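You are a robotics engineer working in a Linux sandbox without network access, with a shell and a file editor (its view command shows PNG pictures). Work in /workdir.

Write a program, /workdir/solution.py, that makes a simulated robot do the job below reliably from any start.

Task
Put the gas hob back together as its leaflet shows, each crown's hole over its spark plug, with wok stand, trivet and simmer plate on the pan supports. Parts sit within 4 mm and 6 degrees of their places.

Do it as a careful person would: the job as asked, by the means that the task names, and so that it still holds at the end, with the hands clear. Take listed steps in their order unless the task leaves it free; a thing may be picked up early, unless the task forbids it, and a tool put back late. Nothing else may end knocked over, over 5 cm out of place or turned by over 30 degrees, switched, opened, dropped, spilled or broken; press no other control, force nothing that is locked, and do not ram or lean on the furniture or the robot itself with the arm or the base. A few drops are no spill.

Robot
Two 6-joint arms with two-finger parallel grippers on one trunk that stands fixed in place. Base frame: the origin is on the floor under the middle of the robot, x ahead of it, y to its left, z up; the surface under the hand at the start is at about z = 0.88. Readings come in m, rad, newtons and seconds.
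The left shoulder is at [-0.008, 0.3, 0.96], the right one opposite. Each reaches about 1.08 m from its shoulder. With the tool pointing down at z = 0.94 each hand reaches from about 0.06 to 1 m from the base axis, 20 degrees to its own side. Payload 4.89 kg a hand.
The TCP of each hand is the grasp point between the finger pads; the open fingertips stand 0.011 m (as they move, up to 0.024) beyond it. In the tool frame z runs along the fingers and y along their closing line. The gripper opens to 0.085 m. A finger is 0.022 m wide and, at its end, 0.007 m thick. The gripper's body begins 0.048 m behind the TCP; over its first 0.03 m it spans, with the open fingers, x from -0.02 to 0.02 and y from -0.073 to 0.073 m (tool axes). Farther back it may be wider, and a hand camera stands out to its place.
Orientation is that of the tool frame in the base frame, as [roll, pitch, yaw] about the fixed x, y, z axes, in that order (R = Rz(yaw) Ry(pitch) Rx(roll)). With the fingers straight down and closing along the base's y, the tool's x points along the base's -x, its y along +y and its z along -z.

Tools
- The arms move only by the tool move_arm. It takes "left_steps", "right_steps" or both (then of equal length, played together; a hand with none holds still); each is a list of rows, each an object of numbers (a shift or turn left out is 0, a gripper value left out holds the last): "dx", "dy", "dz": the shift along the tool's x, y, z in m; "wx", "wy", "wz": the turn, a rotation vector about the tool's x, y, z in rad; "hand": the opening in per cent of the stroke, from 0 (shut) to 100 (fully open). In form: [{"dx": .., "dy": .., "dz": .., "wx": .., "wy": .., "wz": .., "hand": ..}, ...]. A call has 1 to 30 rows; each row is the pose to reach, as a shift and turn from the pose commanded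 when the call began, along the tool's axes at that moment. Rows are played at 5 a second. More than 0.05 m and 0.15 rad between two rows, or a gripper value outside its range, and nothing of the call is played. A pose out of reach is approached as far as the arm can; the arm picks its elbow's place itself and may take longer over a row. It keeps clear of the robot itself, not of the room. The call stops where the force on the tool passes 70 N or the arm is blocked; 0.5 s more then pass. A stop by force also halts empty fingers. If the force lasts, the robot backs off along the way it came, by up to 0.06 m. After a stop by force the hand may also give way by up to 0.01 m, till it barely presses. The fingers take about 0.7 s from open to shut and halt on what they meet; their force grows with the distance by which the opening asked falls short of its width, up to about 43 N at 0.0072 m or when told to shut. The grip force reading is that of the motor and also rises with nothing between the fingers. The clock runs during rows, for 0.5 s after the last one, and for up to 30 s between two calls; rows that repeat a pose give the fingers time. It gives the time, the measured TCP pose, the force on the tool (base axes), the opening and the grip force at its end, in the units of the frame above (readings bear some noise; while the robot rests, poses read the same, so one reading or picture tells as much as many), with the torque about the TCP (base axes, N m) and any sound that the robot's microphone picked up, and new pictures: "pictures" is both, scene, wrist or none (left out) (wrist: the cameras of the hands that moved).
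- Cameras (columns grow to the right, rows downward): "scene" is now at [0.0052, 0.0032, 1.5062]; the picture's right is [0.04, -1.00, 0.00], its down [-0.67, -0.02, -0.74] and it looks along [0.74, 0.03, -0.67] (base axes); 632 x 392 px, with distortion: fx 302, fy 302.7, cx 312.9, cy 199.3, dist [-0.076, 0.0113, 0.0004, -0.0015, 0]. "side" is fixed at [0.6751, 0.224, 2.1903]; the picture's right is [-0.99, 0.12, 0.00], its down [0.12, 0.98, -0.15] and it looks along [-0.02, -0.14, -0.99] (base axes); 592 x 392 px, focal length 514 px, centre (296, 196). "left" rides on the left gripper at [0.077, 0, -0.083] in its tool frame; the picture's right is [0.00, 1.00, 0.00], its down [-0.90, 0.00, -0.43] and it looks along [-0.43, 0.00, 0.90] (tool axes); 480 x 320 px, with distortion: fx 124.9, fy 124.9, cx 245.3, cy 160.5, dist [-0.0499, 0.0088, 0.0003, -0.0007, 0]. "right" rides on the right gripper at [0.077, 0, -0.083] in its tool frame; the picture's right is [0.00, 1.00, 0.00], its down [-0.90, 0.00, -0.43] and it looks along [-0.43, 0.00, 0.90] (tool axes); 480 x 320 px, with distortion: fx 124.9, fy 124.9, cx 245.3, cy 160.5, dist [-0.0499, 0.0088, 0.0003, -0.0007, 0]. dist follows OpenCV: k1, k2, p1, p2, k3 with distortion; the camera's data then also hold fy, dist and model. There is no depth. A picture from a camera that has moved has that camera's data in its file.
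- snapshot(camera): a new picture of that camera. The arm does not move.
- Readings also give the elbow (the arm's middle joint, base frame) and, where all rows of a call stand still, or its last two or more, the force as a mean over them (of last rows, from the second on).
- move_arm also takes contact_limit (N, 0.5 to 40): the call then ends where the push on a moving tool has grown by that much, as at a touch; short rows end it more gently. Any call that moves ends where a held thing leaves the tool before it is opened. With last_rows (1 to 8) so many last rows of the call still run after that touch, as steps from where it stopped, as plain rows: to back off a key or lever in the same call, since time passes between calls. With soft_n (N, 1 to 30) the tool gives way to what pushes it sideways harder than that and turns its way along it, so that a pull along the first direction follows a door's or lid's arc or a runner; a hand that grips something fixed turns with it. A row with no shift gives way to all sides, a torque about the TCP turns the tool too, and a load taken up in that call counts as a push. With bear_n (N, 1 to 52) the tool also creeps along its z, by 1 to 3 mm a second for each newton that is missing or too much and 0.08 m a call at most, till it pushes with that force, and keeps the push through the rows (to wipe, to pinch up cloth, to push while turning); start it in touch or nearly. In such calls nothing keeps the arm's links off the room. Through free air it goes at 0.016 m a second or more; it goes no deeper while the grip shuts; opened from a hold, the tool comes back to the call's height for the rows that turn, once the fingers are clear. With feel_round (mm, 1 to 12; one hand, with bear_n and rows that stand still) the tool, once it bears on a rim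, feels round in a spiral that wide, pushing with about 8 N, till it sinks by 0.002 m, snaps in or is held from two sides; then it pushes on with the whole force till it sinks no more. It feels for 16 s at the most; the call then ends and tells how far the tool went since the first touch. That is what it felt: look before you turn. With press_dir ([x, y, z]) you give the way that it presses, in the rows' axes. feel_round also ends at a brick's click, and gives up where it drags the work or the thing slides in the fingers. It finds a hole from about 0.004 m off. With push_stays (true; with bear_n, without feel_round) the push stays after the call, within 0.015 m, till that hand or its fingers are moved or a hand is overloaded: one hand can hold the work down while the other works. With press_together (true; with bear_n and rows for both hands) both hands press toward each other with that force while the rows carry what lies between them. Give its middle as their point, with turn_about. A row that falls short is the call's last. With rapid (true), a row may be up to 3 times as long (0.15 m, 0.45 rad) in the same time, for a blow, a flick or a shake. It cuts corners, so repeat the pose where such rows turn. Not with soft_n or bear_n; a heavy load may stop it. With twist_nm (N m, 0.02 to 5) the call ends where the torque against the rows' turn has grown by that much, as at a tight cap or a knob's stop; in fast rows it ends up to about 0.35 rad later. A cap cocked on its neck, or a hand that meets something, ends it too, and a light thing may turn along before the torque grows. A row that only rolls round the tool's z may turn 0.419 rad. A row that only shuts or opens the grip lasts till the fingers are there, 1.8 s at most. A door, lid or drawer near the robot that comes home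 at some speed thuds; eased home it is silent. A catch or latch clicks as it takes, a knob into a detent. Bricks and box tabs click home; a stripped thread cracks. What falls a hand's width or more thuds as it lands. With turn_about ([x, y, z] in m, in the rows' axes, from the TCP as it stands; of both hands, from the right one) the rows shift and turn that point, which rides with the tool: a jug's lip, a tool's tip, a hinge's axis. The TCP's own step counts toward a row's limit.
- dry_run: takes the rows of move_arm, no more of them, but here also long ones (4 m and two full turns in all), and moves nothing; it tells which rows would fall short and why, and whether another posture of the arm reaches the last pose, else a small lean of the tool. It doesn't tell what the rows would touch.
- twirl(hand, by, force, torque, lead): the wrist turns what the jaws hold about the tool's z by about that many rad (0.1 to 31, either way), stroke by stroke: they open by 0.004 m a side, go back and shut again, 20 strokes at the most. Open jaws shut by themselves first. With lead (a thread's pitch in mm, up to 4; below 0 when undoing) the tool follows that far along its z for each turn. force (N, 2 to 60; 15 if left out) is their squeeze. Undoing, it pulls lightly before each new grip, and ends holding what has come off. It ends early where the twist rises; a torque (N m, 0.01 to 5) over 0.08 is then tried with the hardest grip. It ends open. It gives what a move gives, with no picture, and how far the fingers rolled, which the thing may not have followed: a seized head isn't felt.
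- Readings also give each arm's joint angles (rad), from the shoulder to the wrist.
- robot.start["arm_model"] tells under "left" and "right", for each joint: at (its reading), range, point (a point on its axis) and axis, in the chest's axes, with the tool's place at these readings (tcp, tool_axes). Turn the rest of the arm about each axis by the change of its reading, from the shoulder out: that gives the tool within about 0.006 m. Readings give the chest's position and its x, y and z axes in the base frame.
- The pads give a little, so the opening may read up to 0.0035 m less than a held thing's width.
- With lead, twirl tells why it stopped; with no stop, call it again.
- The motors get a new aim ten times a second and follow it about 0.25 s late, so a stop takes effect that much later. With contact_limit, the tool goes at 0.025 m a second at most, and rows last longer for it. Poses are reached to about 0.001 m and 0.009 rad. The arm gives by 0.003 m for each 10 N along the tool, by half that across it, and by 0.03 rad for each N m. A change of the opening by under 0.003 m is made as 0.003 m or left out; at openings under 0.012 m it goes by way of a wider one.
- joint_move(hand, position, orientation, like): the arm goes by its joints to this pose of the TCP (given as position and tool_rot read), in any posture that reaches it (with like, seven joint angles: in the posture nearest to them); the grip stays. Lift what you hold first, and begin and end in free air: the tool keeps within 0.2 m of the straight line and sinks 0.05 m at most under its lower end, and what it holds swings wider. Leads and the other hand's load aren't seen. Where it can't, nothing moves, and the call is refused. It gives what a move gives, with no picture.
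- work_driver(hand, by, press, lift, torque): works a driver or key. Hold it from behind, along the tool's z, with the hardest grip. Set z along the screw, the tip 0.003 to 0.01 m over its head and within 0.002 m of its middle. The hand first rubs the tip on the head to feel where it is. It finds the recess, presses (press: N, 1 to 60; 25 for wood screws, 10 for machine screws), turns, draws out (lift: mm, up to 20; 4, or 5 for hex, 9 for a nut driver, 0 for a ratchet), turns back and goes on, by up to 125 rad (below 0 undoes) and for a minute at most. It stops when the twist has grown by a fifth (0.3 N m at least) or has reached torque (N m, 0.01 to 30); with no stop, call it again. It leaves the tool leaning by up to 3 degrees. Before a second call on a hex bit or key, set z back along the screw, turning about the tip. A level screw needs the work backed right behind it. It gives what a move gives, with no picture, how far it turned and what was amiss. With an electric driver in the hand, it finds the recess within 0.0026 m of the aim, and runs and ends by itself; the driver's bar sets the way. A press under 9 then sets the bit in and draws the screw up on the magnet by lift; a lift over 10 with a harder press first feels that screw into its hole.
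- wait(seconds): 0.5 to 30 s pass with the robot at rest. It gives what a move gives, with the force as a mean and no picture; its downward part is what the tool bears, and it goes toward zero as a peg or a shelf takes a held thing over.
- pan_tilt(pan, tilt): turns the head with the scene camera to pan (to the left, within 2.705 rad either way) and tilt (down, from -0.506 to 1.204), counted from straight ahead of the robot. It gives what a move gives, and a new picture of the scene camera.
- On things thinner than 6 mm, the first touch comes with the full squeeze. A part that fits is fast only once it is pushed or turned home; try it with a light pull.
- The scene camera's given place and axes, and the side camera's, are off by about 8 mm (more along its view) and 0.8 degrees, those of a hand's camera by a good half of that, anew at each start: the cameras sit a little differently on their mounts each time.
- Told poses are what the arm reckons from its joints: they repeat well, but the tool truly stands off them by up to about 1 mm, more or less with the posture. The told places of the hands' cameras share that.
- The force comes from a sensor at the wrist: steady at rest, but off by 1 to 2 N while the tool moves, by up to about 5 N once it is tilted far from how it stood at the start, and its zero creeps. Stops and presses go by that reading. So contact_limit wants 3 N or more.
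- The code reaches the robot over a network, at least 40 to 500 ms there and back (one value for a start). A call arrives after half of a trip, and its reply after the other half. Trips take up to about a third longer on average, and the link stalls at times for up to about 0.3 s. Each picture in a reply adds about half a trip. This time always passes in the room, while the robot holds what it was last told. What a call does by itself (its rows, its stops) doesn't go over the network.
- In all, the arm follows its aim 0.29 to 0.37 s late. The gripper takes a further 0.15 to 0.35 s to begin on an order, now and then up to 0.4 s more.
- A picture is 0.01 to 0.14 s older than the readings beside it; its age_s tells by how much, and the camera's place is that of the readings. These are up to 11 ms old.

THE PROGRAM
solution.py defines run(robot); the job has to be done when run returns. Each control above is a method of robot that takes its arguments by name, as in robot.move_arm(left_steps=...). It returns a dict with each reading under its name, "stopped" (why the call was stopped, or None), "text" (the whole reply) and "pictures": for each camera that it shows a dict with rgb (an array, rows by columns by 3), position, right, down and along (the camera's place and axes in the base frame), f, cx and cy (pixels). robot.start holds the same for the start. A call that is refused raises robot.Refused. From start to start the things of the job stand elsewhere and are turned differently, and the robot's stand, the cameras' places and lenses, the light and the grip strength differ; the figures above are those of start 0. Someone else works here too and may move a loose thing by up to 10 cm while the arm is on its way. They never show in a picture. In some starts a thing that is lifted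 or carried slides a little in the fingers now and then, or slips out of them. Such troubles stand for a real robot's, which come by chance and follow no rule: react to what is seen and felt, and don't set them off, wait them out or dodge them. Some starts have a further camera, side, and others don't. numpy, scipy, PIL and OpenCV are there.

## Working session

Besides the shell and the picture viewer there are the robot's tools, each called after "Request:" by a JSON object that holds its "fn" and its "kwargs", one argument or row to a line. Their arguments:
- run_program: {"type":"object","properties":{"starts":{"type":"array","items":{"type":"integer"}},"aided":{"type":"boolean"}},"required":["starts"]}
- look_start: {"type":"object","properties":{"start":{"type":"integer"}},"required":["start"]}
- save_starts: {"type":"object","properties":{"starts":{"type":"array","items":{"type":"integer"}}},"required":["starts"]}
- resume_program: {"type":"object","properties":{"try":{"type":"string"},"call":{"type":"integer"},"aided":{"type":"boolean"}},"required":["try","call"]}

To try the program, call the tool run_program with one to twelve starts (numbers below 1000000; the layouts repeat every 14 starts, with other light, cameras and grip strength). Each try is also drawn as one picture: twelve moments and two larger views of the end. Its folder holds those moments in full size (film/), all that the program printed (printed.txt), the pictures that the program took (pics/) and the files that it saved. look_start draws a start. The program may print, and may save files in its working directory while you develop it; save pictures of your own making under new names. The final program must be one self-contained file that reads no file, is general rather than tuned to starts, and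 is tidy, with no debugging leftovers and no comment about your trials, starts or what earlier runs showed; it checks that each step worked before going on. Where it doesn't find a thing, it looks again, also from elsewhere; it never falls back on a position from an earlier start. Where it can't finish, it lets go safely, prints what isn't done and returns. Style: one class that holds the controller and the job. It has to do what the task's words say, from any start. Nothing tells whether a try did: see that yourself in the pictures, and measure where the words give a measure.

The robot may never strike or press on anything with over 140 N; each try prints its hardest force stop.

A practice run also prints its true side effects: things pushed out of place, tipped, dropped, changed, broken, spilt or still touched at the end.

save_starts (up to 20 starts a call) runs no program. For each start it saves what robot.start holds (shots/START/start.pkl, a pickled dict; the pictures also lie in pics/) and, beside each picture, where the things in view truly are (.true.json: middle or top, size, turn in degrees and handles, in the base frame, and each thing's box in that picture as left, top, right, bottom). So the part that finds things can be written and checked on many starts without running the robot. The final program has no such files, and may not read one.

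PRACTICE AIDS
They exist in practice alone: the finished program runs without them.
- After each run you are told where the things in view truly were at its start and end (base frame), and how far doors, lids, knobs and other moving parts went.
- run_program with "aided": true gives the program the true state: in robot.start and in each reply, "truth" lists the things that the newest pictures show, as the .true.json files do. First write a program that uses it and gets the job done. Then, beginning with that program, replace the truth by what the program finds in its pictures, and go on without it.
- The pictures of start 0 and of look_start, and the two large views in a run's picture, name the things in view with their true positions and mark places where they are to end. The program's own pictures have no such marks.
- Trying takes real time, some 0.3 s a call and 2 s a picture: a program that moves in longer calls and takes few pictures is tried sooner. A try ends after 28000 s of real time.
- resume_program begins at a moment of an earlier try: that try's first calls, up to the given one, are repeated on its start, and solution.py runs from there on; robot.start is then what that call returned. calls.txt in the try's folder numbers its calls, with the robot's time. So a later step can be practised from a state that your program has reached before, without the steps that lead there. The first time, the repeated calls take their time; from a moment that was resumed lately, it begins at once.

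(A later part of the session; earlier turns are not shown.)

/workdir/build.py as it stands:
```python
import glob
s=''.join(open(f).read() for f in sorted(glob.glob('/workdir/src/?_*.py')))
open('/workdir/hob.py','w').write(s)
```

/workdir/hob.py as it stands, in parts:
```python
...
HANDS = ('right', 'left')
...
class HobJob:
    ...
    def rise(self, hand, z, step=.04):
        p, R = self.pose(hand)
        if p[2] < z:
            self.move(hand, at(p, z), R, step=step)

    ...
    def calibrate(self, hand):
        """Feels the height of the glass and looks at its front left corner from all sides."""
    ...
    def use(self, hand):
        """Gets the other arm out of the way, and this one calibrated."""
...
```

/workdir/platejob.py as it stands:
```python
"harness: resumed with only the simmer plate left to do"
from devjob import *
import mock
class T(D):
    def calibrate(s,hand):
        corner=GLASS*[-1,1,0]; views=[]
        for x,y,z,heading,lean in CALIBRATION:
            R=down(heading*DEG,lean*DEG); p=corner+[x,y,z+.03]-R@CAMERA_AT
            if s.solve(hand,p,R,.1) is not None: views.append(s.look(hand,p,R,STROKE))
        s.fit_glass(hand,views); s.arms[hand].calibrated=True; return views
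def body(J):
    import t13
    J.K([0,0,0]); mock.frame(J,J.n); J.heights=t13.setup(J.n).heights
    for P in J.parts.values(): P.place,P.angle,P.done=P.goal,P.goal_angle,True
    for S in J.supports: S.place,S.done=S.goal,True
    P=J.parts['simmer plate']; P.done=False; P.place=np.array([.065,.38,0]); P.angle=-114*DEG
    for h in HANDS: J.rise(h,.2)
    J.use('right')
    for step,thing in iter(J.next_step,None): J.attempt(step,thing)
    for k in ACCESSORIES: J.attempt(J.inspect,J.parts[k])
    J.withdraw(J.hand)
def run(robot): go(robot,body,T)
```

```bash
cd /workdir && cat devjob.py && cat src/f_carry.py && ls runs | tail -8 && cut -c1-170 runs/060*/printed.txt | tail -20
```

```text
from dev import *
import inspect, traceback, warnings, time
warnings.simplefilter('ignore')
def f(v,k=1e3,d=1): return '('+' '.join(f'{x*k:.{d}f}' for x in v)+')'
class D(HobJob):
    cap=1750
    def __init__(s,robot):
        super().__init__(robot); s.V={}; s.T={}; s.cur=None; s.L=open('log.txt','w',buffering=1); s.t0=time.time()
    def where(s):
        return '/'.join([x.function for x in inspect.stack(0) if x.filename.endswith('hob.py') and x.function not in('play','follow','move','fit_all','carry','run','<listcomp>','look_down','work','attempt','hover','carry_large_cap','fit_support')][::-1][-3:])
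    def tr(s,name,hand=None):
        t={t['name']:t for t in s.reply.get('truth',[]) if 'size' in t}.get(tn(name))
        if not t: return '-'
        c=s.K(t['centre']); y=t['yaw']-np.degrees(s.kyaw)
        return f"{f(c)} y{y:.0f} t{t['tilt']}"
    def K(s,c):
        if not hasattr(s,'kyaw'):
            import lib; s.n=int(os.getcwd().split('start')[-1])%14; s.KR,s.Kt=lib.toK(s.n); s.kyaw=np.arctan2(s.KR[1,0],s.KR[0,0])
        return s.KR.T@(np.array(c)-s.Kt)-[.7305,-.39,.88]
    def note(s,*a):
        txt=' '.join(f(x,1) if isinstance(x,np.ndarray) else f'{x:.2f}' if isinstance(x,(float,np.floating)) else str(x) for x in a)
        s.L.write(f"{s.reply['time']:.0f} ## {txt} | {s.tr(s.cur) if s.cur else ''}\n")
    def play(s,hand,poses,width=None,pressing=False,**o):
        if time.time()-s.t0>240+4*s.reply['time']: raise KeyboardInterrupt
        r=super().play(hand,poses,width,pressing,**o); p,R=s.pose(hand)
        s.L.write(f"{s.reply['time']:.0f} {hand[0]} {s.where()} {f(p)} dz{(p[2]-poses[-1][0][2])*1e3:.1f} w{s.width(hand)*1e3:.1f} F{f(s.wrench(hand)[0],1,0)} {s.tr(s.cur) if s.cur else ''} {'FEEL '+s.reply['text'].split(chr(10))[0][:90] if 'feel_round' in o else ''}{'TOUCH' if r and 'changed by' in r else r or ''}{' SHORT' if not r and np.linalg.norm(p-poses[-1][0])>.006 else ''}\n")
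        return r
    def view(s,name):
        v=super().view(name); v.truth={t['name']:t for t in s.reply.get('truth',[]) if 'size' in t}; v.time=s.reply['time']; s.V[f"{len(s.V):03d} {s.cur} {s.where()}"]=pack(v); return v
    def attempt(s,step,part):
        if s.reply['time']>s.cap: raise KeyboardInterrupt
        s.cur=part.name; s.note('CARRY',part.name,part.place*1e3 if part.place is not None else ''); r=super().attempt(step,part); s.dump(); return r
    def take(s,part,w):
        s.note('take',w.hand,'cost',w.cost*1e3,'lean',np.degrees(np.arccos(min(1,-w.axes[2,2]))),'seen',part.place*1e3,part.angle/DEG,'to',w.goal*1e3,w.turn/DEG); return super().take(part,w)
    def search_astray(s,part,views,middle):
        r=super().search_astray(part,views,middle); t=views[0].truth.get(tn(part.name))
        s.H=getattr(s,'H',[]); s.H.append(dict(name=part.name,keys=[k for k in s.V][-len(views):],middle=middle,truth=t,state={k:(p.place,p.done) for k,p in s.parts.items()},sup=[x.done for x in s.supports])); pickle.dump(s.H,open('hunts.pkl','wb'))
        return r
    def fit_glass(s,h,V):
        e=super().fit_glass(h,V); a=s.arms[h]; s.note('cal',h,len(V),e,s.K(a.origin)*1e3,(a.yaw-s.kyaw)/DEG); return e
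    def dump(s):
        s.note('real',time.time()-s.t0,time.process_time()); pickle.dump(dict(arms=s.arms,views=s.V,heights=s.heights),open('data.pkl','wb'))
def go(robot,body,cls=D):
    J=cls(robot)
    try: body(J)
    except KeyboardInterrupt: print('CAP',[t.name for t in (*J.parts.values(),*J.supports) if not t.done])
    except Exception: print(traceback.format_exc()[-700:])
    finally: J.dump()
def quick(J,hand):
    "skip the survey: places from the saved truth"
    import t13
    J.find_hob(); J.K([0,0,0]); O=t13.setup(J.n); J.heights=O.heights
    for k,P in J.parts.items(): P.place,P.angle=O.parts[k].place,O.parts[k].angle
    J.use(hand)

    def survey(self, hand, parts, shift=(0, 0, 0)):
        """Looks over the counter from several stations and notes where the parts seem to lie."""
        views = [self.look_down(hand, at(station, .4) + shift, (-15, 0, 15), (-90, -150, 90, 0)) for station in SURVEY]
        views = [view for view in views if view is not None]
        if not views:
            raise RuntimeError(f'the {hand} camera cannot get over the counter')
        for part in parts:
            part.place, part.angle = self.search(part, views, (-.45, .3), (.28, .8))[1:]
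        return views

    def look_at(self, hand, part, place):
        """A close view of the part, from straight above if the arm can; a lean gets a handle into the picture."""
        eye = place + UP * max(.135, part.height + .03 + 1.7 * part.radius)
        for shift in ((0, 0, 0), (-.03, 0, .02), (-.07, -.02, .04), (-.1, -.04, .08)):
            view = self.look_down(hand, eye + shift, (15, 0) if part.handle else (0, 15))
            if view is not None:
                return view
        raise RuntimeError(f'the {hand} camera cannot get near the {part.name}')

    def measure(self, hand, part):
        """Measures a part on the counter from close by; gives the view, or None if it is not about there."""
        for _ in range(3):
            guess, view = part.place, self.look_at(hand, part, part.place)
            fits = self.fit(part, [view], guess), self.search(part, [view], guess[:2] - .12, guess[:2] + .12)
            score, place, angle = max(fits, key=lambda fit: fit[0])
            if score < part.sure:
                break
            part.place, part.angle, part.tilt, part.astray = place, angle, np.eye(3), False
            if apart(place, guess) < .02:
                return view
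        return None

    def hunt(self, hand, part, middle):
        """Looks from several sides for a part that may lie anyhow near a point; gives the best find and a view."""
        views = [self.look_at(hand, part, at(middle, max(part.goal[2], .025)))]
        eye, R = self.camera(views[0])[0], self.pose(hand)[1]
        for shift in ((0, .08, 0), (.06, 0, 0), (0, -.08, 0)):
            views.append(self.look_down(hand, eye + R @ shift, headings=[np.arctan2(-R[1, 0], -R[0, 0]) / DEG]))
        score, place, tilt, angle = self.search_astray(part, [view for view in views if view], middle)
        self.note('hunt', score, place * 1e3, rotvec(tilt) / DEG, angle / DEG, 'from', middle * 1e3)
        return Record(score=score, place=place, tilt=tilt, angle=angle, view=views[0])

    def confirm(self, hand, part, place):
        """Measures the part if it lies on the counter near a place; else its record stays as it was."""
        last, part.place, view = part.place, at(place, 0), None
        with suppress(RuntimeError):
            view = self.measure(hand, part)
        part.place = part.place if view else last
        return view

    def locate(self, hand, part):
        """Finds the part: where it was, else near there, else anywhere on the counter, else farther round."""
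        view = None if part.astray else self.measure(hand, part)
        if view:
            return view
        last, best = part.place, Record(score=.3, view=None)
        for k, shift in enumerate([0, *.1 * toward(np.arange(4) * np.pi / 2 + part.failures)]):
            with suppress(RuntimeError):
                best = max(best, self.hunt(hand, part, last + shift), key=lambda find: find.score)
            flat = best.view and best.place[2] < .004 and best.place[1] - part.radius > GLASS[1] - .002
            view = flat and self.confirm(hand, part, best.place)
            if not view and k == 0 and best.score < .4:
                self.survey(hand, [part], at(.04 * toward(2. * part.failures), -.05))
                guess, part.place = part.place, last
                view = self.confirm(hand, part, guess)
            if view:
                return view
            if best.score > .4:
                break
        if not best.view:
            raise RuntimeError(f'the {part.name} is not to be found')
        part.place, part.angle, part.tilt, part.astray = best.place, best.angle, best.tilt, True
        part.sightings.append(best.place)
        return best.view

    # ------------------------------------------------------------------ carrying a part

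    def stopovers(self, part):
        """Free spots of the counter within reach of an arm that also reaches the part's burner."""
        hands = [hand for hand in HANDS if self.reach(hand, part.goal, down(0)) is not None]
        room = distance_transform_edt(self.worktop & (self.relief(part.name) < 0)) * MAP_PITCH - part.radius
        room, table = room[::5, ::5].ravel(), self.table[::5, ::5].reshape(-1, 3)
        spots = []
        for k in np.argsort(.1 * apart(table, part.goal) - np.minimum(room, .03)):
            if room[k] > .008 and all(apart(table[k], spot) > .04 for spot in [part.place, *spots]):
                if any(self.solve(hand, table[k] + .12 * UP, down(0), .2) is not None for hand in hands):
                    spots.append(table[k])
            if len(spots) == 3:
                break
        return spots

    def plan(self, part):
        """The cheapest way to carry the part to its place, or else to a stopover; one astray needs a stopover."""
        heights, seats = self.relief(part.name), self.relief(part.name, part.covers, part.after)
        turns = np.arange(-180, 180, 30) * DEG
        if part.fold:
            turns = wrap(part.goal_angle - part.angle + np.arange(part.fold) * 2 * np.pi / part.fold)
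        legs = [(1e-4 * abs(turn), part.goal, turn) for turn in turns if not part.astray]
        detour = .002 * (1 + 4 * part.stops) * (not part.astray)
        legs += [(detour + 1e-4 * (k + abs(turn)), spot, turn)
                 for k, spot in enumerate(self.stopovers(part)) for turn in np.arange(-180, 180, 60) * DEG]
        picks = []
        for rank, hold in enumerate(part.choices):
            cloud = self.cloud(hold.opening, 300)
            for cost, p, R in hold.poses:
                p, R = spin(part.angle) @ p, spin(part.angle) @ R
                pick = part.place + part.tilt @ p, part.tilt @ R
                cost += self.crowding(heights, pick[0] + cloud @ pick[1].T) + .02 * abs(pick[1][2, 1])
                cost += .002 * (rank + sum(np.trace(pick[1].T @ tried) > 2.5 for tried in part.tried))
                picks.append((cost, p, R, pick, hold, cloud))
        best = Record(cost=(.1 if part.astray else .03) + .01 * part.failures, hand=None)
        for cost, p, R, pick, hold, cloud in sorted(picks, key=lambda pick: pick[0]):
            for hand in HANDS:
                start = cost + 3e-4 * (hand != self.hand)
                if start >= best.cost or self.reach(hand, *pick) is None:
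                    continue
                for extra, goal, turn in legs:
                    put = goal + spin(turn) @ p, spin(turn) @ R
                    if start + extra < best.cost:
                        total = start + extra + self.crowding(seats, put[0] + cloud @ put[1].T)
                        if total < best.cost and self.reach(hand, *put) is not None:
                            best = Record(cost=total, hand=hand, hold=hold, offset=p, axes=R, goal=goal, turn=turn)
        return best

    def approach(self, part, view=None):
        """Brings the open fingers over the part, checks that it is still there, and gives the plan."""
        way = self.plan(part)
        while way.hand and (view is None or view.hand != way.hand):
            self.use(way.hand)
            view = self.locate(way.hand, part)
            way = self.plan(part)
        if not way.hand:
            raise RuntimeError(f'no arm can get at the {part.name}')
        part.hold = way.hold
        hover = part.place + part.tilt @ way.offset + UP * (part.height - part.hold.tip + .018)
        self.travel(way.hand, hover, part.tilt @ way.axes, part.hold.opening, pictures='wrist')
        last = self.view(way.hand)
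        if not part.astray:
            score, place, _ = self.fit(part, [last], part.place)
            if score < .6 * part.sure or apart(place, part.place) > .004:
                raise RuntimeError(f'the {part.name} has been moved')
            part.place = self.fit(part, [view, last], part.place)[1]
        return way

    def wedge(self, hand, p, R, depth):
        """Shifts the open fingers till both bear alike on a part, works them down over it, and tells where."""
        for _ in range(6):
            before = self.wrench(hand)
            self.move(hand, p - depth / 2 * UP, R, step=.006, pressing=True)
            force, torque = self.wrench(hand) - before
            lever = torque @ np.cross(R[:, 1], UP) / max(force[2], 10)
            self.note('lever', force[2], lever * 1e3)
            if abs(lever) < .009:
                break
            self.move(hand, p + .006 * UP, R, pressing=True)
            p = p + np.clip(.04 * lever, -.001, .001) * R[:, 1]
            self.move(hand, p + .006 * UP, R, pressing=True)
        self.move(hand, p - depth * UP, R, step=.004, pressing=True)
        twists = (4, 8, 8, 0, -8, -8, 0) * 2 + (0,)
        self.play(hand, [(p - depth * UP, spin(a * DEG) @ R) for a in twists], pressing=True)
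        return p

    def take(self, part, way):
        """Grips the part and lifts it a little."""
        hand, hold, p, R = way.hand, part.hold, part.place + part.tilt @ way.offset, part.tilt @ way.axes
        closing, doubt = tip_length(hold.width) - tip_length(hold.opening), .003 * part.astray
        part.tried.append(R)
        self.move(hand, p + UP * (part.height - hold.tip + .003 + doubt), R)
        if hold.wedge:
            p = self.wedge(hand, p, R, hold.wedge)
        elif hold.tip < .002 or part.astray:
            self.touch(hand, p - UP * (closing + .005 - doubt / 2), 3)
            floor = self.pose(hand)[0][2] + closing + .0005
            if floor > p[2] + .003 + doubt:
                self.note_obstacle(hand)
            self.move(hand, at(p, floor), R)
        else:
            self.descend(hand, p)
        if not hold.wedge:
            self.grip(hand, hold.squeeze)
        sunk = p[2] - self.pose(hand)[0][2]
        self.held, way.offset = part, way.offset - sunk * UP
        self.move(hand, p + (.012 - sunk) * UP, R, step=.004, pressing=True, pictures='wrist' if hold.wedge else 'none')
        if hold.wedge and not part.astray:
            p = self.pose(hand)[0]
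            score, place, angle = self.fit(part, [self.view(hand)], p - way.offset)
            self.note('in hand', score, (p - place - way.offset) * 1e3, wrap(angle - part.angle) / DEG)
            if score > part.sure and abs(wrap(angle - part.angle)) < 10 * DEG:
                way.offset, way.turn, part.angle = p - place, way.turn - wrap(angle - part.angle), angle

    def holds(self, hand, part):
        if part.hold.wedge:
            return self.width(hand) > STROKE + .001
        return abs(self.width(hand) - part.hold.width) < .003

    def rub_in(self, hand, z):
        """Rubs a part to and fro on the lip of its seat till it sinks under z; circles would turn its crown."""
        p, R = self.pose(hand)
        for k, reach in enumerate((.0015, .0025)):
            if self.pose(hand)[0][2] > z:
                star = reach * toward(np.repeat(np.arange(9) * 135 + 20 * k, 3) * DEG)
                self.play(hand, [(p + shift - .002 * UP, R) for shift in (*star, 0, 0)], pressing=k > 0)

    def put(self, part, way, goal, turn):
        """Carries the held part, which may droop, to the goal and sets it down.

        A burner part that rests too high is worked into its seat. That would drag a support along,
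        so an accessory that rests too high is left for a closer look.
        """
        hand, p, R = way.hand, goal + spin(turn) @ way.offset, spin(turn) @ way.axes
        rim = part.radius * toward(np.linspace(0, 2 * np.pi, 24, endpoint=False))
        load = np.vstack([rim, rim / 2]) - way.offset
        load[:, 2] -= .08 * apart(load, 0 * UP)
        self.travel(hand, p + .02 * UP, R, load=load @ way.axes)
        self.move(hand, p + .018 * UP, R)
        self.touch(hand, p - .008 * UP)
        high = goal is part.goal and self.pose(hand)[0][2] > p[2] + part.slack
        if high and part.name not in ACCESSORIES:
            if part.covers == 'wok crown':
                self.rub_in(hand, p[2] + part.slack)
            else:
                self.play(hand, [self.pose(hand)] * 3, bear_n=7, feel_round=4, press_dir=(-R[2]).tolist())
            high = self.pose(hand)[0][2] > p[2] + part.slack + .002
            if high:
                raise RuntimeError(f'the {part.name} does not go down')
        self.held, part.place, part.angle, part.tilt = None, goal, part.angle + turn, np.eye(3)
        part.astray, part.shaken, part.tried, part.sightings = high, goal is part.goal and not high, [], []
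        self.let_go(hand, part)

    def let_go(self, hand, part):
        """Leaves a part that has been set down; one that is wedged is rocked till it comes out."""
        (p, R), middle = self.pose(hand), part.place + part.hold.tip * UP
        self.grip(hand, part.hold.release)
        for _ in range(4):
            if part.hold.wedge and self.width(hand) > part.hold.release + .004:
                turns = [rot(R[:, 1] * a * DEG) for a in (6, 12, 12, 6, 0, -6, -12, -12, -6, 0, 0)]
                self.play(hand, [(middle + turn @ (p - middle) - .001 * UP, turn @ R) for turn in turns], pressing=True)
        self.slip_off(hand, p + .025 * UP, R)

    def slip_off(self, hand, p, R):
        """Moves slowly away from a part; the stop that comes when it leaves the fingers is expected."""
        try:
            self.move(hand, p, R, step=.004)
        except RuntimeError:
            self.move(hand, p, R, step=.004)

    @staticmethod
    def in_place(part, place, angle):
        twist = wrap(angle - part.goal_angle, 2 * np.pi / part.fold) if part.fold else 0
        return apart(place, part.goal) < .0028 and abs(place[2] - part.goal[2]) < .0028 and abs(twist) < 4.5 * DEG

    def hidden(self, crown, view):
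        """Whether neither the crown's teeth nor its spark plug show."""
        radii = np.arange(crown.radius - .0025, .01, -.001)[:, None, None]
        rings = crown.goal + crown.height * UP + radii * toward(np.arange(0, 2 * np.pi, .0005 / crown.radius))
        tones = self.sample(view, rings, view.tone)
        specks = abs(tones - gaussian_filter1d(tones, 4, mode='wrap'))
        teeth = np.percentile(gaussian_filter1d(specks[0], 14, mode='wrap'), 90)
        self.note('check', crown.name, 10 * teeth, specks[2:].max())
        return teeth < .015 and specks[2:].max() < .09

    def inspect(self, part):
        """Looks whether the part sits in its place; if not, it is astray."""
        view = self.look_at(self.hand_for(part.goal), part, part.goal)
        if part.covers and part.covers != 'wok crown':
            part.done = self.hidden(self.parts[part.covers], view)
        else:
            model = Record(**SEATED_SHAPES.get(part.name, SHAPES[part.name]))
            score, place, angle = self.fit(model, [view], part.goal)
            self.note('check', part.name, score, (place - part.goal)[:2] * 1e3, (angle - part.goal_angle) / DEG)
            part.done = score > model.sure and self.in_place(part, place, angle)
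        part.place, part.astray, part.shaken = part.goal, not part.done, False
        if part.after:
            self.parts[part.after].shaken = self.parts[part.after].done
        if not part.done:
            raise RuntimeError(f'the {part.name} does not sit right')

    def carry(self, part, view=None):
        """Takes the part to its place, or to a stopover on the way there."""
        way = self.way = self.approach(part, view)
        self.take(part, way)
        self.put(part, way, way.goal, way.turn)
        if way.goal is not part.goal:
            part.stops = 0 if view else part.stops + 1
        elif not part.astray:
            self.inspect(part)

    def rescue(self, part):
        """Finds a part that is astray. A cap near its place is pushed home; else the part is taken up anew."""
        view = self.locate(self.hand_for(part.place), part)
        if self.in_place(part, part.place, part.angle) and part.tilt[2, 2] > np.cos(5 * DEG):
            part.done, part.astray = True, False
        elif part.after and np.linalg.norm(part.place - part.goal) < .014:
            self.drag(self.hand, part)
            self.inspect(part)
        elif part.name in LARGE_CAP and np.linalg.norm(part.place - part.goal) < .025:
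            self.nudge(self.hand, part)
            self.inspect(part)
        elif part.astray and part.name not in LARGE_CAP:
            self.carry(part, view)
            for support in self.supports:
                support.done &= any(self.parts[name].done for name in support.bears)
        elif part.name in LARGE_CAP:
            self.carry_large_cap(part, view)
057_start1031
057_start1033
057_start1034
057_start1035
058_start221
058_start224
059_start224
060_start1025
ir/devjob.py", line 45, in go
    try: body(J)
         ~~~~^^^
  File "/workdir/platejob.py", line 17, in body
    for h in HANDS: J.rise(h,.2)
                    ~~~~~~^^^^^^
  File "/workdir/hob.py", line 424, in rise
    self.move(hand, at(p, z), R, step=step)
    ~~~~~~~~~^^^^^^^^^^^^^^^^^^^^^^^^^^^^^^
  File "/workdir/hob.py", line 410, in move
    return self.follow(hand, p0 + np.outer(shares, p - p0), turns, width, pressing=pressing, **options)
           ~~~~~~~~~~~^^^^^^^^^^^^^^^^^^^^^^^^^^^^^^^^^^^^^^^^^^^^^^^^^^^^^^^^^^^^^^^^^^^^^^^^^^^^^^^^^
  File "/workdir/hob.py", line 402, in follow
    raise RuntimeError(f'the {hand} arm fell short')
RuntimeError: the right arm fell short
```

```bash
cd /workdir && cat src/i_job.py && sed -n 1,200p src/d_room.py
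```

```text
    # ------------------------------------------------------------------ the job

    def prepare(self):
        """Finds the hob, the parts and what else stands on the counter."""
        self.find_hob()
        self.use('left' if self.solve('left', np.array([0, .45, .1]), down(0), .1) is not None else 'right')
        self.rise(self.hand, .29)
        views = self.survey(self.hand, self.parts.values())
        self.map_obstacles(self.surveyed + views)

    def recover(self):
        """After a step has failed: sets down what is still held, notes what fell, and gets the hand clear."""
        hand, part = self.hand, self.held
        if part is not None and self.holds(hand, part):
            self.rise(hand, min(self.pose(hand)[0][2] + .02, .13), .006)
            if part.name in LARGE_CAP:
                return
            self.put(part, self.way, self.stopovers(part)[0] if part.astray else part.place.copy(), 0.)
        elif part is not None:
            p, R = self.arms[hand].behind
            self.held, part.place, part.astray = None, grounded(p - R @ self.way.axes.T @ self.way.offset), True
            for other in self.parts.values():
                if other.done and (other.name in ACCESSORIES) == (part.name in ACCESSORIES):
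                    other.shaken |= apart(other.place, part.place) < other.radius + part.radius + .05
        p, R = self.pose(hand)
        self.move(hand, p, R, min(self.width(hand) + .007, STROKE))
        self.slip_off(hand, at(p, max(p[2], min(p[2] + .03, .13))), R)

    def attempt(self, step, thing):
        """Runs a step on a part or a support, and makes ready for another go if it fails."""
        try:
            return step(thing)
        except self.troubles as trouble:
            self.note('TROUBLE', trouble)
            thing.failures += 1
            if thing.failures > 11:
                raise
            print(f'Setback with the {thing.name} at {self.reply["time"]:.0f} s: {trouble}')
            for crown in self.parts.values():
                near = apart(self.pose(self.hand)[0], crown.goal) < .15
                crown.shaken |= near and crown.name == vars(thing).get('covers')
        try:
            self.recover()
        except self.troubles as trouble:
            self.note('TROUBLE2', trouble)
            self.recover()

    def next_step(self):
        """What is to be done next and with which thing; None when all is in place."""
        if self.held:
            return self.carry_large_cap, self.held
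        parts = self.parts.values()
        covered = [part.covers for part in parts if part.place is not None and apart(part.place, part.goal) < .03]
        for part in parts:
            if part.astray:
                return self.rescue, part
        for part in parts:
            if part.shaken and part.name not in covered:
                return self.inspect, part
        for step, names in ((self.carry, CROWNS), (self.carry, CAPS), (self.carry_large_cap, LARGE_CAP),
                            (self.fit_support, SUPPORTS), (self.carry, ACCESSORIES)):
            waiting = [thing for thing in (*parts, *self.supports) if thing.name in names and not thing.done]
            if waiting and step == self.carry:
                ready = [part for part in waiting if not part.after or self.parts[part.after].done]
                costs = [self.plan(part).cost + .002 * part.failures + .05 * part.height for part in ready]
                return step, ready[np.argmin(costs)]
            if waiting:
                return step, min(waiting, key=lambda thing: thing.place is not None)
        return None

    def work(self):
        """Takes one step after another, and at the end looks once more at what lies on the supports."""
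        self.prepare()
        for review in ((), ACCESSORIES):
            for name in review:
                self.parts[name].shaken = True
            for step, thing in iter(self.next_step, None):
                self.attempt(step, thing)

    def withdraw(self, hand):
        """Sets down what is still held on whatever lies under it, and takes the hand away."""
        part, self.held = self.held, None
        if part is not None:
            with suppress(*self.troubles):
                self.touch(hand, at(self.pose(hand)[0], 0))
            self.grip(hand, part.hold.release)
        with suppress(*self.troubles):
            self.rise(hand, .2, .02)
            self.park(hand)

    def run(self):
        """Does the job; whatever happens, it ends with empty hands clear of the hob."""
        try:
            self.work()
        except Exception as trouble:
            print('Giving up:', trouble)
            with suppress(Exception):
                self.recover()
        self.withdraw(self.hand)
        undone = [thing.name for thing in (*self.parts.values(), *self.supports) if not thing.done]
        print('Not in place: ' + ', '.join(undone) if undone else 'The hob is back together.')


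def run(robot):
    HobJob(robot).run()
    # ------------------------------------------------------------------ obstacles and routes

    def bare(self, view):
        """1 for the pixels that look like the empty counter: light, pale and smooth."""
        colours = self.sample(view, self.table[::4, ::4], view.rgb)[self.worktop[::4, ::4]]
        counter = np.nanpercentile(colours, 65, axis=0)
        tone = cv2.GaussianBlur(view.rgb / counter.astype(np.float32), (0, 0), 1)
        light = tone.mean(2)
        plain = (light > .55) & (np.ptp(tone, axis=2) < .15 * light) & (np.hypot(*np.gradient(light)) < .04)
        return cv2.erode(plain.astype(np.float32), np.ones((3, 3)))

    def footprint(self, part, margin=0.):
        area = apart(self.table, part.place) < part.radius + margin
        if part.handle:
            area |= apart(self.table, part.place + part.handle * toward(part.angle)) < .028 + margin
        return area

    def outlined(self, views, unknown):
        """Where low things lie, even as pale as the counter: inside the outlines on which the views agree."""
        slopes = self.blend([np.gradient(np.log(self.sample(v, self.table + .015 * UP) + 5)) for v in views])
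        outline = (np.nan_to_num(np.hypot(*slopes)) > .03) & unknown
        area = np.zeros(outline.shape, np.uint8)
        for contour in cv2.findContours(outline.astype(np.uint8), cv2.RETR_EXTERNAL, cv2.CHAIN_APPROX_SIMPLE)[0]:
            cv2.fillConvexPoly(area, cv2.convexHull(contour), 1)
        return cv2.morphologyEx(area * unknown, cv2.MORPH_OPEN, np.ones((6, 6))) > 0

    def map_obstacles(self, views):
        """Carves a height map: space is free where the counter or a known part is seen through it."""
        x, y = self.table[..., 0], self.table[..., 1]
        aisle = (x < -.44) & (y < .76) | (x < -.22) & (y < .36) | (x < GLASS[0] + .012) & (y < GLASS[1] + .012)
        known = aisle.copy()
        for part in self.parts.values():
            if part.place is not None:
                known |= self.footprint(part, .012 + part.height / 2)
        floors = [(known | (self.sample(v, self.table, self.bare(v)) > .5)).astype(np.float32) for v in views]
        levels = np.r_[np.arange(0, .05, .005), np.arange(.05, .161, .01)]
        self.heights = np.zeros_like(x)
        for z, above in zip(levels, np.r_[levels[1:], TALL]):
            through = 0
            for view, floor in zip(views, floors):
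                eye = self.camera(view)[0]
                gain, (row, column) = eye[2] / max(eye[2] - z, .02), (eye[:2] - MAP_LOW) / MAP_PITCH
                warp = np.array([[gain, 0, column * (1 - gain)], [0, gain, row * (1 - gain)]])
                through = through + cv2.warpAffine(floor, warp, floor.shape[::-1], flags=cv2.WARP_INVERSE_MAP)
            self.heights[(through < 1.5) & (self.heights >= z - .011)] = above
        disc = cv2.getStructuringElement(cv2.MORPH_ELLIPSE, (9, 9))
        bulk = cv2.morphologyEx(self.heights, cv2.MORPH_OPEN, disc)
        tall = cv2.dilate(bulk, disc)
        self.heights = np.where(tall > .11, tall, np.minimum(self.heights, np.clip(bulk, .03, .06)))
        self.heights[self.outlined(views, self.worktop & ~known & (self.heights < .03))] = .03
        self.heights[aisle] = 0
        self.heights[x > np.where(y > GLASS[1], WALL - HANGING, WALL)] = TALL
        self.heights[(y < -GLASS[1] - .04) & (x > -GLASS[0])] = TALL

    def relief(self, *without):
        """The height map with the hob, the supports and the other parts on it; the bare counter lies at -1."""
        heights = np.where(self.heights > 0, self.heights, -1)
        areas = [((abs(self.table) < GLASS).all(2), GLASS[2])]
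        areas += [(apart(self.table, at(middle, 0)) < radius, top) for middle, radius, top in FIXTURES]
        areas += [(self.footprint(part), part.place[2] + part.height)
                  for part in self.parts.values() if part.place is not None and part.name not in without]
        for support in self.supports:
            if support.place is None:
                behind = self.table[..., 0] - GLASS[0]
                leaning = (behind > 0) & (abs(self.table[..., 1] - support.goal[1]) < FRAME[1] + .02)
                areas.append((leaning, np.minimum(behind[leaning] / np.tan(LEAN), TALL)))
            else:
                x, y, _ = (self.table - support.place).transpose(2, 0, 1)
                edge = np.maximum(abs(x) - FRAME[0], abs(y) - FRAME[1])
                frame = (edge < .005) & ((edge > -.005) | (abs(x - CROSSBAR) < .005))
                areas.append((frame, .019) if support.done and not self.held else (edge < .02, .051))
                for cross in support.crosses:
                    off = abs(self.table[..., :2] - cross)
                    areas.append(((edge < .005) & (off.min(2) < .004) & (off.max(2) > .03), .051))
        for area, top in areas:
            heights[area] = np.maximum(heights[area], top)
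        return heights

    def note_obstacle(self, hand):
        """Enters in the height map that something stands under the fingertips, and ends the step."""
        (p, R), width = self.pose(hand), self.width(hand)
        for side in (1, -1):
            tip = p + R @ [0, side * (width / 2 + .004), tip_length(width)]
            near = apart(self.table, tip) < .005
            self.heights[near] = np.maximum(self.heights[near], tip[2])
        raise RuntimeError('something is in the way of the fingers')

    @staticmethod
    def cloud(width, count):
        """Points of the hand in tool axes, blurred the more the farther they are from the fingertips."""
        random = np.random.default_rng(0)
        camera = [(.03, 0, -.11), (.1, .025, -.065)]
        clouds = []
        for (low, high), blur in zip([*hand_boxes(width), camera], (.002, .005, .01, .01, .01)):
            points = random.uniform(low, high, (count, 3)) + random.normal(0, blur, (count, 3)) * [1, 1, 0]
            points[:, 2] = high[2] - (high[2] - points[:, 2]) ** 2 / (high[2] - low[2])
            clouds += [points, points * [-1 if high[0] == -low[0] else 1, -1, 1]]
        return np.vstack(clouds)

    @staticmethod
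    def depth(heights, points):
        """How far the points lie under the height map."""
        cell = np.clip(np.round((points[..., :2] - MAP_LOW) / MAP_PITCH).astype(int), 0, np.array(heights.shape) - 1)
        return heights[cell[..., 0], cell[..., 1]] - points[..., 2]

    def crowding(self, heights, points):
        """The share of the points that lie under the height map."""
        return np.clip(self.depth(heights, points) / .002, 0, 1).mean()

    def lane(self, part, start, end):
        """The way for a part that leads over the fewest things and keeps over the counter, in case it falls."""
        heights, table = self.relief(part.name)[::3, ::3], self.table[::3, ::3]
        x, y = table[..., 0], table[..., 1]
        void = (x < -.17) & (y < .03) | (x < -GLASS[0] - .02) & (y < GLASS[1] + .06) | (x < -.44)
        flat, raised, tall, toll = (heights > 0) & (y > GLASS[1]), heights > .014, heights > .05, 1
        for things, margin, price in ((flat, .005, 3), (raised, .02, 6), (tall, .06, 20), (void, .01, 30)):
            room = distance_transform_edt(~things) * 3 * MAP_PITCH - part.radius
            toll = toll + price * np.clip((margin - room) / (part.radius + margin), 0, 1)
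        steps = [(i, j) for i, j in product(range(-2, 3), repeat=2) if np.gcd(i, j) == 1]
        offsets = [i * toll.shape[1] + j for i, j in steps]
        toll[:, [0, 1, -2, -1]] = 1e3
        graph = diags(toll.ravel()) @ diags(np.hypot(*np.transpose(steps)), offsets, (toll.size,) * 2)
        table = table.reshape(-1, 3)
        cell, last = (apart(table, p).argmin() for p in (start, end))
        onward, points = dijkstra(graph, indices=last, return_predecessors=True)[1], [start]
        while cell != last:
            cell = onward[cell]
            points.append(at(table[cell], start[2]))
        points = np.array(points + [end])
        run = np.r_[0, np.cumsum(apart(points[1:], points[:-1]) + 1e-9)]
        points = interp1d(run, points, axis=0)(np.linspace(0, run[-1], 61))
        return np.vstack([start, gaussian_filter1d(points, 2, axis=0, mode='nearest')[1:-1], end])

    def routes(self, hand, p, R, width, load, low):
        """Ways to a pose as (points, turns), the best first: over what is low, by a margin, and round what is not."""
        (p0, R0), shares = self.pose(hand), np.linspace(0, 1, 61)
        swing, margin, slope = self.swing(hand, p, R0, R), .025, .6
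        heights, cloud = self.relief(), np.vstack([self.cloud(self.width(hand), 15), self.cloud(width, 15)])
        vias = [(p0 + p) / 2, *self.grid((-.3, -.05), (.1, .55), .15, 0).reshape(-1, 3)]
        ways = [(interp1d([0, .5, 1], [p0, via, p], axis=0)(shares), np.zeros(3), .5) for via in vias]
        floors = [np.linspace(p0[2], p[2], 61), max(p0[2], p[2]),
                  np.maximum(p0[2] - shares / 2, p[2] - shares[::-1] / 2)]
        if load is not None:
            heights, cloud, middle = self.relief(self.held.name), np.vstack([cloud, load]), load.mean(0)
            ways.append((self.lane(self.held, p0 + R0 @ middle, p + R @ middle), middle, 0))
            floors, margin, slope = floors[2:], .01, .4
        elif low == TALL:
            floors = floors[:2]
        ground = maximum_filter(np.clip(heights, 0, low) * (heights < TALL), 2 * int(margin / MAP_PITCH) + 1) + margin
        routes = []
        for early, late in ((0, 1), (0, .5), (.5, 1), (.3, .7)):
            turns = swing(np.clip((shares - early) / (late - early), 0, 1))
            turned = cloud @ turns.as_matrix().transpose(0, 2, 1)
            for (way, offset, extra), floor in product(ways, floors):
                points = (way - turns.apply(offset)) * [1, 1, 0]
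                lowest = self.depth(ground, points[:, None] + turned).max(1)
                points[:, 2] = np.maximum((lowest - slope * apart(points[:, None], points)).max(1), floor)
                cost = np.linalg.norm(np.diff([p0, *points, p], axis=0), axis=1).sum() - .01 * (late - early) + extra
                routes.append((cost + 300 * self.crowding(heights, points[:, None] + turned), points, turns))
        return [route[1:] for route in sorted(routes, key=lambda route: route[0])]

    def passable(self, hand, points, turns):
        """Whether the arm reaches all of a path without its wrist running into the stop."""
        roll = self.joints(hand)[5]
        for point, R in zip(points[5::5], turns[5::5].as_matrix()):
            q = self.solve(hand, point, R)
            if q is None or abs(q[5] - roll) > np.pi:
                return False
            roll = q[5]
        return True

    def travel(self, hand, p, R, width=None, load=None, **options):
        """Goes to a pose by the best way.

        load: points of the part that it holds, in the tool's axes. It is carried low and slowly, as it may fall.
        """
        opening = self.width(hand) if width is None else width
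        routes = (route for low in (TALL, .06) for route in self.routes(hand, p, R, opening, load, low))
        points, turns = next((route for route in routes if self.passable(hand, *route)), (None, None))
        if points is None:
            raise RuntimeError(f'no way leads the {hand} arm there')
        step = .04 if load is None else .015
        if points[0, 2] > self.pose(hand)[0][2] + .012:
            self.rise(hand, points[0, 2], step)
        points, turns = np.vstack([self.pose(hand)[0], points, p]), turns[np.r_[0, :61, 60]]
        if points[-2, 2] > p[2] + .012:
            self.follow(hand, points[:-1], turns[:-1], width, step)
            points, turns = points[-2:], turns[-2:]
        self.follow(hand, points, turns, width, step, **options)

    def park(self, hand):
        if not self.arms[hand].parked:
            self.travel(hand, *self.to_hob(hand, PARK[hand], down(0)))
            self.arms[hand].parked = True

    def reach(self, hand, p, R):
        """Joint angles for a pose that the arm can take with ease, coming from above; else None."""
        if any(apart(p, spot) < .02 and np.trace(R.T @ axes) > 2.8 for spot, axes in self.arms[hand].beyond):
            return None
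        q = self.solve(hand, p, R, .1)
```

```bash
cd /workdir && cut -c1-200 runs/060*/log.txt | tail -20; sed -n 440,456p runs/057_start1025/calls.txt | cut -c1-160; sed -n 370,430p hob.py; cat runs/057_start1025/printed.txt | cut -c1-150; grep -n "def use" -A22 hob.py; grep -n "def find_hob" -A30 hob.py
```

```text
1247 r rise (2.8 414.0 153.3) dz-46.7 w84.7 F(-0 0 -0)   SHORT
1247 ## real 4.02 2.52 | 
440 1204.4 s move_arm
441 1211.1 s move_arm
442 1217.0 s move_arm
443 1218.2 s move_arm
444 1221.1 s move_arm
445 1223.9 s move_arm
446 1226.2 s move_arm
447 1228.3 s move_arm
448 1230.2 s move_arm
449 1238.1 s move_arm
450 1244.8 s move_arm
451 1252.3 s move_arm
452 1253.8 s move_arm
453 1255.1 s move_arm
454 1256.2 s move_arm
455 1257.4 s move_arm
456 1258.7 s move_arm
        """The tool's axes as a function of the share of a turn, the way round that the wrist allows."""
        if np.allclose(R0, R, atol=.03):
            return Slerp([0, 1], Rotation.from_matrix([R0, R]))
        q0, q1 = self.joints(hand), self.solve(hand, p, R)
        if q1 is None:
            raise RuntimeError(f'a pose is out of reach of the {hand} arm')
        if abs(q1 - q0).max() < 1:
            return Slerp([0, 1], Rotation.from_matrix([R0, R]))
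        shares = np.linspace(0, 1, 13)
        turns = [self.to_hob(hand, *self.chain(hand, q0 + s * (q1 - q0))[:2])[1] for s in shares[1:-1]]
        return Slerp(shares, Rotation.from_matrix([R0, *turns, R]))

    def follow(self, hand, points, turns, width=None, step=.04, turn=.13, pressing=False, **options):
        """Follows a finely sampled path and tells whether a touch that was asked for ended it."""
        effort = np.maximum(np.linalg.norm(np.diff(points, axis=0), axis=1) / step,
                            (turns[:-1].inv() * turns[1:]).magnitude() / turn)
        clock = np.r_[0, np.cumsum(effort + 1e-9)]
        ticks = np.linspace(0, clock[-1], int(clock[-1]) + 2)[1:]
        poses = list(zip(interp1d(clock, points, axis=0)(ticks), Slerp(clock, turns)(ticks).as_matrix()))
        poses += [poses[-1]] * (2 if 'pictures' in options else 1)
        count = 1 + (len(poses) - 1) // (9 if self.held and self.held.hold.wedge else 30)
        for k, piece in enumerate(np.array_split(np.arange(len(poses)), count)):
            settings = {key: options[key] for key in options if key != 'pictures' or k == count - 1}
            stopped = self.play(hand, [poses[i] for i in piece], width, pressing or k > 0, **settings)
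            if self.held and not self.holds(hand, self.held):
                raise RuntimeError(f'the {self.held.name} is not in the fingers')
            if stopped and 'contact_limit' in options and 'changed by' in stopped:
                return True
            if stopped:
                raise RuntimeError(stopped)
        if not pressing and np.linalg.norm(self.pose(hand)[0] - points[-1]) > .015:
            self.arms[hand].beyond.append(poses[-1])
            raise RuntimeError(f'the {hand} arm fell short')
        return False

    def move(self, hand, p, R=None, width=None, pressing=False, **options):
        """Moves in a straight line."""
        p0, R0 = self.arms[hand].aim if pressing else self.pose(hand)
        shares = np.linspace(0, 1, 25)
        turns = self.swing(hand, p, R0, R0 if R is None else R)(shares)
        return self.follow(hand, p0 + np.outer(shares, p - p0), turns, width, pressing=pressing, **options)

    def touch(self, hand, p, limit=4, step=.002):
        """Moves slowly toward p and tells whether something was met on the way."""
        return self.move(hand, p, step=step, contact_limit=limit)

    def descend(self, hand, p, step=.004):
        """Goes down to p with care; what stops the fingers on the way is entered in the height map."""
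        if all(self.touch(hand, p, step=step) and self.pose(hand)[0][2] > p[2] + .002 for _ in range(2)):
            self.note_obstacle(hand)

    def rise(self, hand, z, step=.04):
        p, R = self.pose(hand)
        if p[2] < z:
            self.move(hand, at(p, z), R, step=step)

    def grip(self, hand, width):
        """Drives the fingers to an opening and gives the opening that they reach."""
        self.play(hand, [self.arms[hand].aim] * 4, width, pressing=True)
        return self.width(hand)

Setback with the wok cap at 496 s: the wok cap is not in the fingers
Setback with the wok cap at 652 s: the wok cap is not in the fingers
Setback with the simmer plate at 1151 s: the simmer plate is not in the fingers
Setback with the simmer plate at 1257 s: something is in the way of the fingers
Setback with the simmer plate at 1284 s: something is in the way of the fingers
Setback with the simmer plate at 1308 s: something is in the way of the fingers
Setback with the simmer plate at 1335 s: something is in the way of the fingers
Setback with the simmer plate at 1359 s: something is in the way of the fingers
Setback with the simmer plate at 1386 s: something is in the way of the fingers
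Setback with the simmer plate at 1405 s: something is in the way of the fingers
Setback with the simmer plate at 1429 s: something is in the way of the fingers
Setback with the simmer plate at 1450 s: something is in the way of the fingers
Setback with the simmer plate at 1481 s: the simmer plate is not in the fingers
Giving up: something is in the way of the fingers
Not in place: simmer plate
850:    def use(self, hand):
851-        """Gets the other arm out of the way, and this one calibrated."""
852-        for other in HANDS:
853-            if other != hand:
854-                self.park(other)
855-        self.hand = hand
856-        if not self.arms[hand].calibrated:
857-            self.travel(hand, np.array([-.25, .3, .25]), down(0))
858-            self.surveyed += self.calibrate(hand)
859-
860-    def hand_for(self, place):
861-        """The hand at work; it is changed if only the other one gets over the place."""
862-        able = [hand for hand, heading in product(HANDS, (0, 90, 180, -90))
863-                if self.reach(hand, at(place, .1), down(heading * DEG)) is not None]
864-        if able and self.hand not in able:
865-            self.use(able[0])
866-        return self.hand
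867-
868-
869-    # ------------------------------------------------------------------ finding the parts
870-
871-    @staticmethod
872-    def grain(layers):
554:    def find_hob(self):
555-        views = [self.view(name) for name in ('scene', *HANDS)]
556-        for pan in (-.5, 0, -1, .5, None):
557-            if self.spot_hob(views):
558-                return
559-            if pan is not None:
560-                self.reply = self.robot.pan_tilt(pan=pan, tilt=.7)
561-                views.append(self.view('scene'))
562-        raise RuntimeError('the hob is not in sight')
563-
564-    def fit_glass(self, hand, views):
565-        """Fits the camera's mount and the arm's frame to the glass's edges; gives the misfit."""
566-        arm = self.arms[hand]
567-        run = np.linspace(-.96, .96, 50)[:, None]
568-        outward = np.repeat(toward(np.arange(4) * np.pi / 2), 50, 0)
569-        outline = (outward + np.tile(run, (4, 1)) * np.cross(UP, outward)) * GLASS
570-
571-        def settle(x):
572-            arm.mount, arm.origin, arm.yaw = x[:6], at(x[6:8], arm.origin[2]), x[8]
573-
574-        def silhouette(view):
575-            behind = ((outline - self.camera(view)[0]) * outward).sum(1) > 0
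576-            return outline + np.outer(behind, GLASS[2] * UP)
577-
578-        def misfit(x):
579-            settle(x)
580-            parts = [((self.project(view, points) - pixels) * across).sum(1) - x[9]
581-                     for view, points, pixels, across in marks]
582-            return np.concatenate(parts + [x[:6] * 30])
583-
584-        x = np.r_[arm.mount, arm.origin[:2], arm.yaw, 0]
```

```bash
cd /workdir && grep -n "def play" -A42 hob.py; cat runs/060*/calls.txt | tail -5; ls runs/060*; cat mock.py | grep -n "def frame" -A10
```

```text
349:    def play(self, hand, poses, width=None, pressing=False, **options):
350-        """Runs the tool through the poses and tells why it stopped early, if it did.
351-
352-        Rows count from the measured pose, or while pressing from the pose last aimed at.
353-        """
354-        arm = self.arms[hand]
355-        arm.parked = False
356-        p0, R0 = arm.aim if pressing else self.pose(hand)
357-        rows = []
358-        for p, R in poses:
359-            numbers = np.r_[(p - p0) @ R0, rotvec(R0.T @ R)].tolist()
360-            rows.append(dict(zip(('dx', 'dy', 'dz', 'wx', 'wy', 'wz'), numbers)))
361-            if width is not None:
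362-                rows[-1]['hand'] = float(np.clip(100 * width / STROKE, 0, 100))
363-        self.reply = self.robot.move_arm(**{hand + '_steps': rows}, **options)
364-        arm.aim = self.pose(hand) if self.reply['stopped'] else poses[-1]
365-        row = np.argmin([np.linalg.norm(p - arm.aim[0]) for p, _ in poses])
366-        arm.behind = poses[max(row - 2, 0) if self.reply['stopped'] else row // 2]
367-        return self.reply['stopped']
368-
369-    def swing(self, hand, p, R0, R):
370-        """The tool's axes as a function of the share of a turn, the way round that the wrist allows."""
371-        if np.allclose(R0, R, atol=.03):
372-            return Slerp([0, 1], Rotation.from_matrix([R0, R]))
373-        q0, q1 = self.joints(hand), self.solve(hand, p, R)
374-        if q1 is None:
375-            raise RuntimeError(f'a pose is out of reach of the {hand} arm')
376-        if abs(q1 - q0).max() < 1:
377-            return Slerp([0, 1], Rotation.from_matrix([R0, R]))
378-        shares = np.linspace(0, 1, 13)
379-        turns = [self.to_hob(hand, *self.chain(hand, q0 + s * (q1 - q0))[:2])[1] for s in shares[1:-1]]
380-        return Slerp(shares, Rotation.from_matrix([R0, *turns, R]))
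381-
382-    def follow(self, hand, points, turns, width=None, step=.04, turn=.13, pressing=False, **options):
383-        """Follows a finely sampled path and tells whether a touch that was asked for ended it."""
384-        effort = np.maximum(np.linalg.norm(np.diff(points, axis=0), axis=1) / step,
385-                            (turns[:-1].inv() * turns[1:]).magnitude() / turn)
386-        clock = np.r_[0, np.cumsum(effort + 1e-9)]
387-        ticks = np.linspace(0, clock[-1], int(clock[-1]) + 2)[1:]
388-        poses = list(zip(interp1d(clock, points, axis=0)(ticks), Slerp(clock, turns)(ticks).as_matrix()))
389-        poses += [poses[-1]] * (2 if 'pictures' in options else 1)
390-        count = 1 + (len(poses) - 1) // (9 if self.held and self.held.hold.wedge else 30)
391-        for k, piece in enumerate(np.array_split(np.arange(len(poses)), count)):
447 1228.3 s move_arm
448 1230.2 s move_arm
449 1238.1 s move_arm
450 1244.8 s move_arm
451 1247.1 s move_arm
calls.txt
data.pkl
film
film.png
log.txt
pics
printed.txt
solution.py
20:def frame(J,n):
21-    R,t=lib.toK(n)
22-    for a in J.arms.values(): a.origin=R@[.7305,-.39,.88]+t; a.yaw=np.arctan2(R[1,0],R[0,0])
```

View /workdir/runs/060_start1025/film.png

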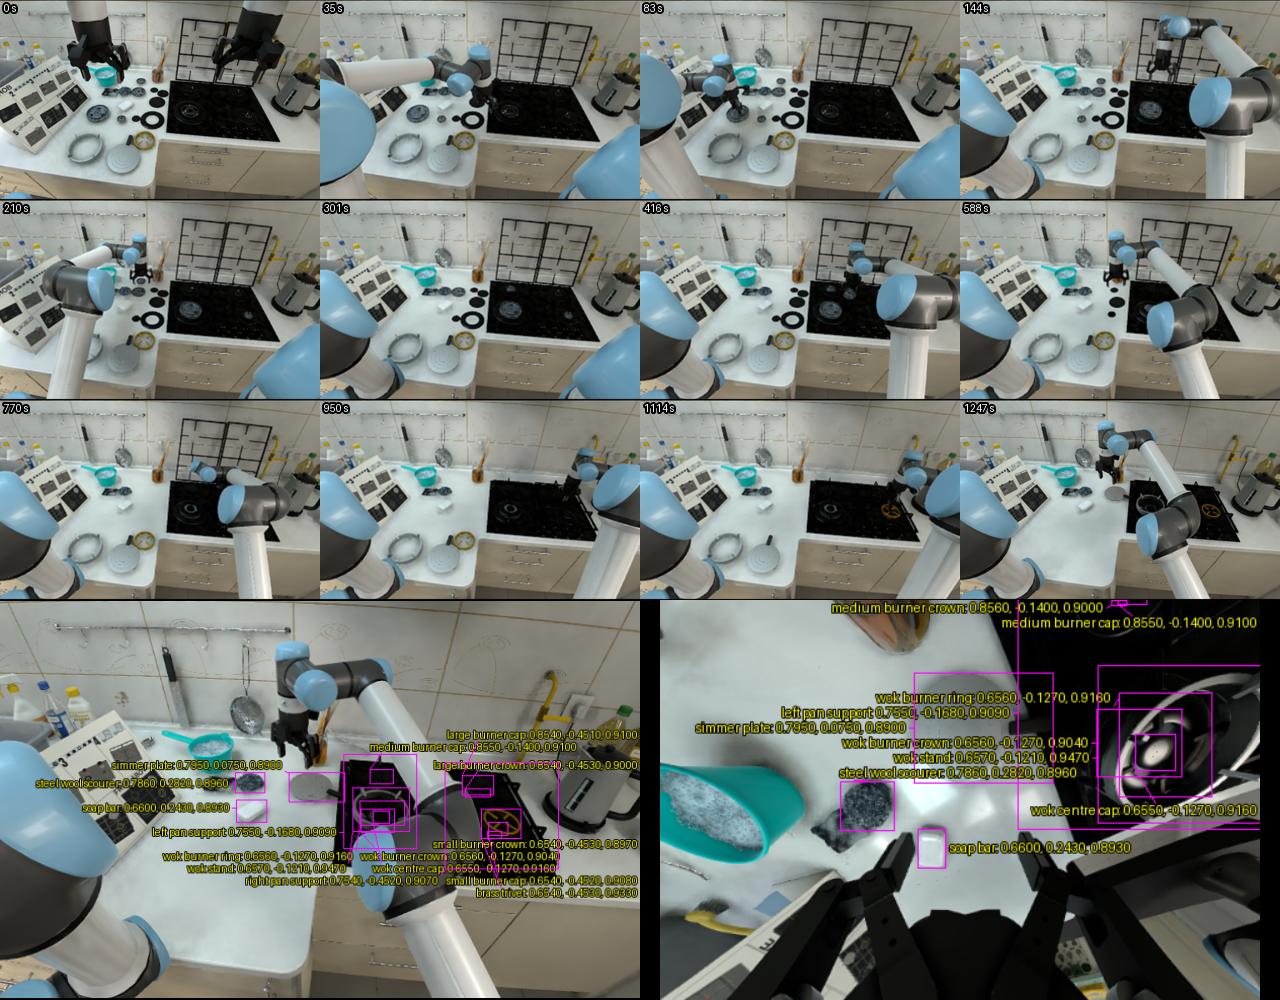

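```bash
cd /workdir && python - <<'E'
s=open('platejob.py').read()
s=s.replace("    for h in HANDS: J.rise(h,.2)\n","    J.arms['left'].parked=True\n")
s=s.replace("    J.use('right')\n","    J.hand='right'; J.calibrate('right')\n")
open('platejob.py','w').write(s)
E
cat solution.py; grep -n "def calibrate" -A22 hob.py; python build.py
```

```text
import sys; sys.path.insert(0,'/workdir')
from platejob import run
596:    def calibrate(self, hand):
597-        """Feels the height of the glass and looks at its front left corner from all sides."""
598-        arm = self.arms[hand]
599-        corner = GLASS * [-1, 1, 0]
600-        spot = corner + [.04, -.04, 0]
601-        self.move(hand, at(spot, .2), down(0), STROKE)
602-        self.move(hand, at(spot, .045), down(0), 0)
603-        if not self.touch(hand, at(spot, .015)):
604-            raise RuntimeError('the glass is not where it was seen')
605-        arm.origin = arm.origin + UP * (self.pose(hand)[0][2] - tip_length(0) - GLASS[2])
606-        self.rise(hand, .1)
607-        views = []
608-        for x, y, z, heading, lean in CALIBRATION:
609-            R = down(heading * DEG, lean * DEG)
610-            p = corner + [x, y, z] - R @ CAMERA_AT
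611-            if self.solve(hand, p, R, .1) is not None:
612-                views.append(self.look(hand, p, R, STROKE))
613-        if self.fit_glass(hand, views) > .4:
614-            raise RuntimeError('the edges of the glass are not clear')
615-        arm.calibrated = True
616-        return views
617-
618-    # ------------------------------------------------------------------ obstacles and routes
```

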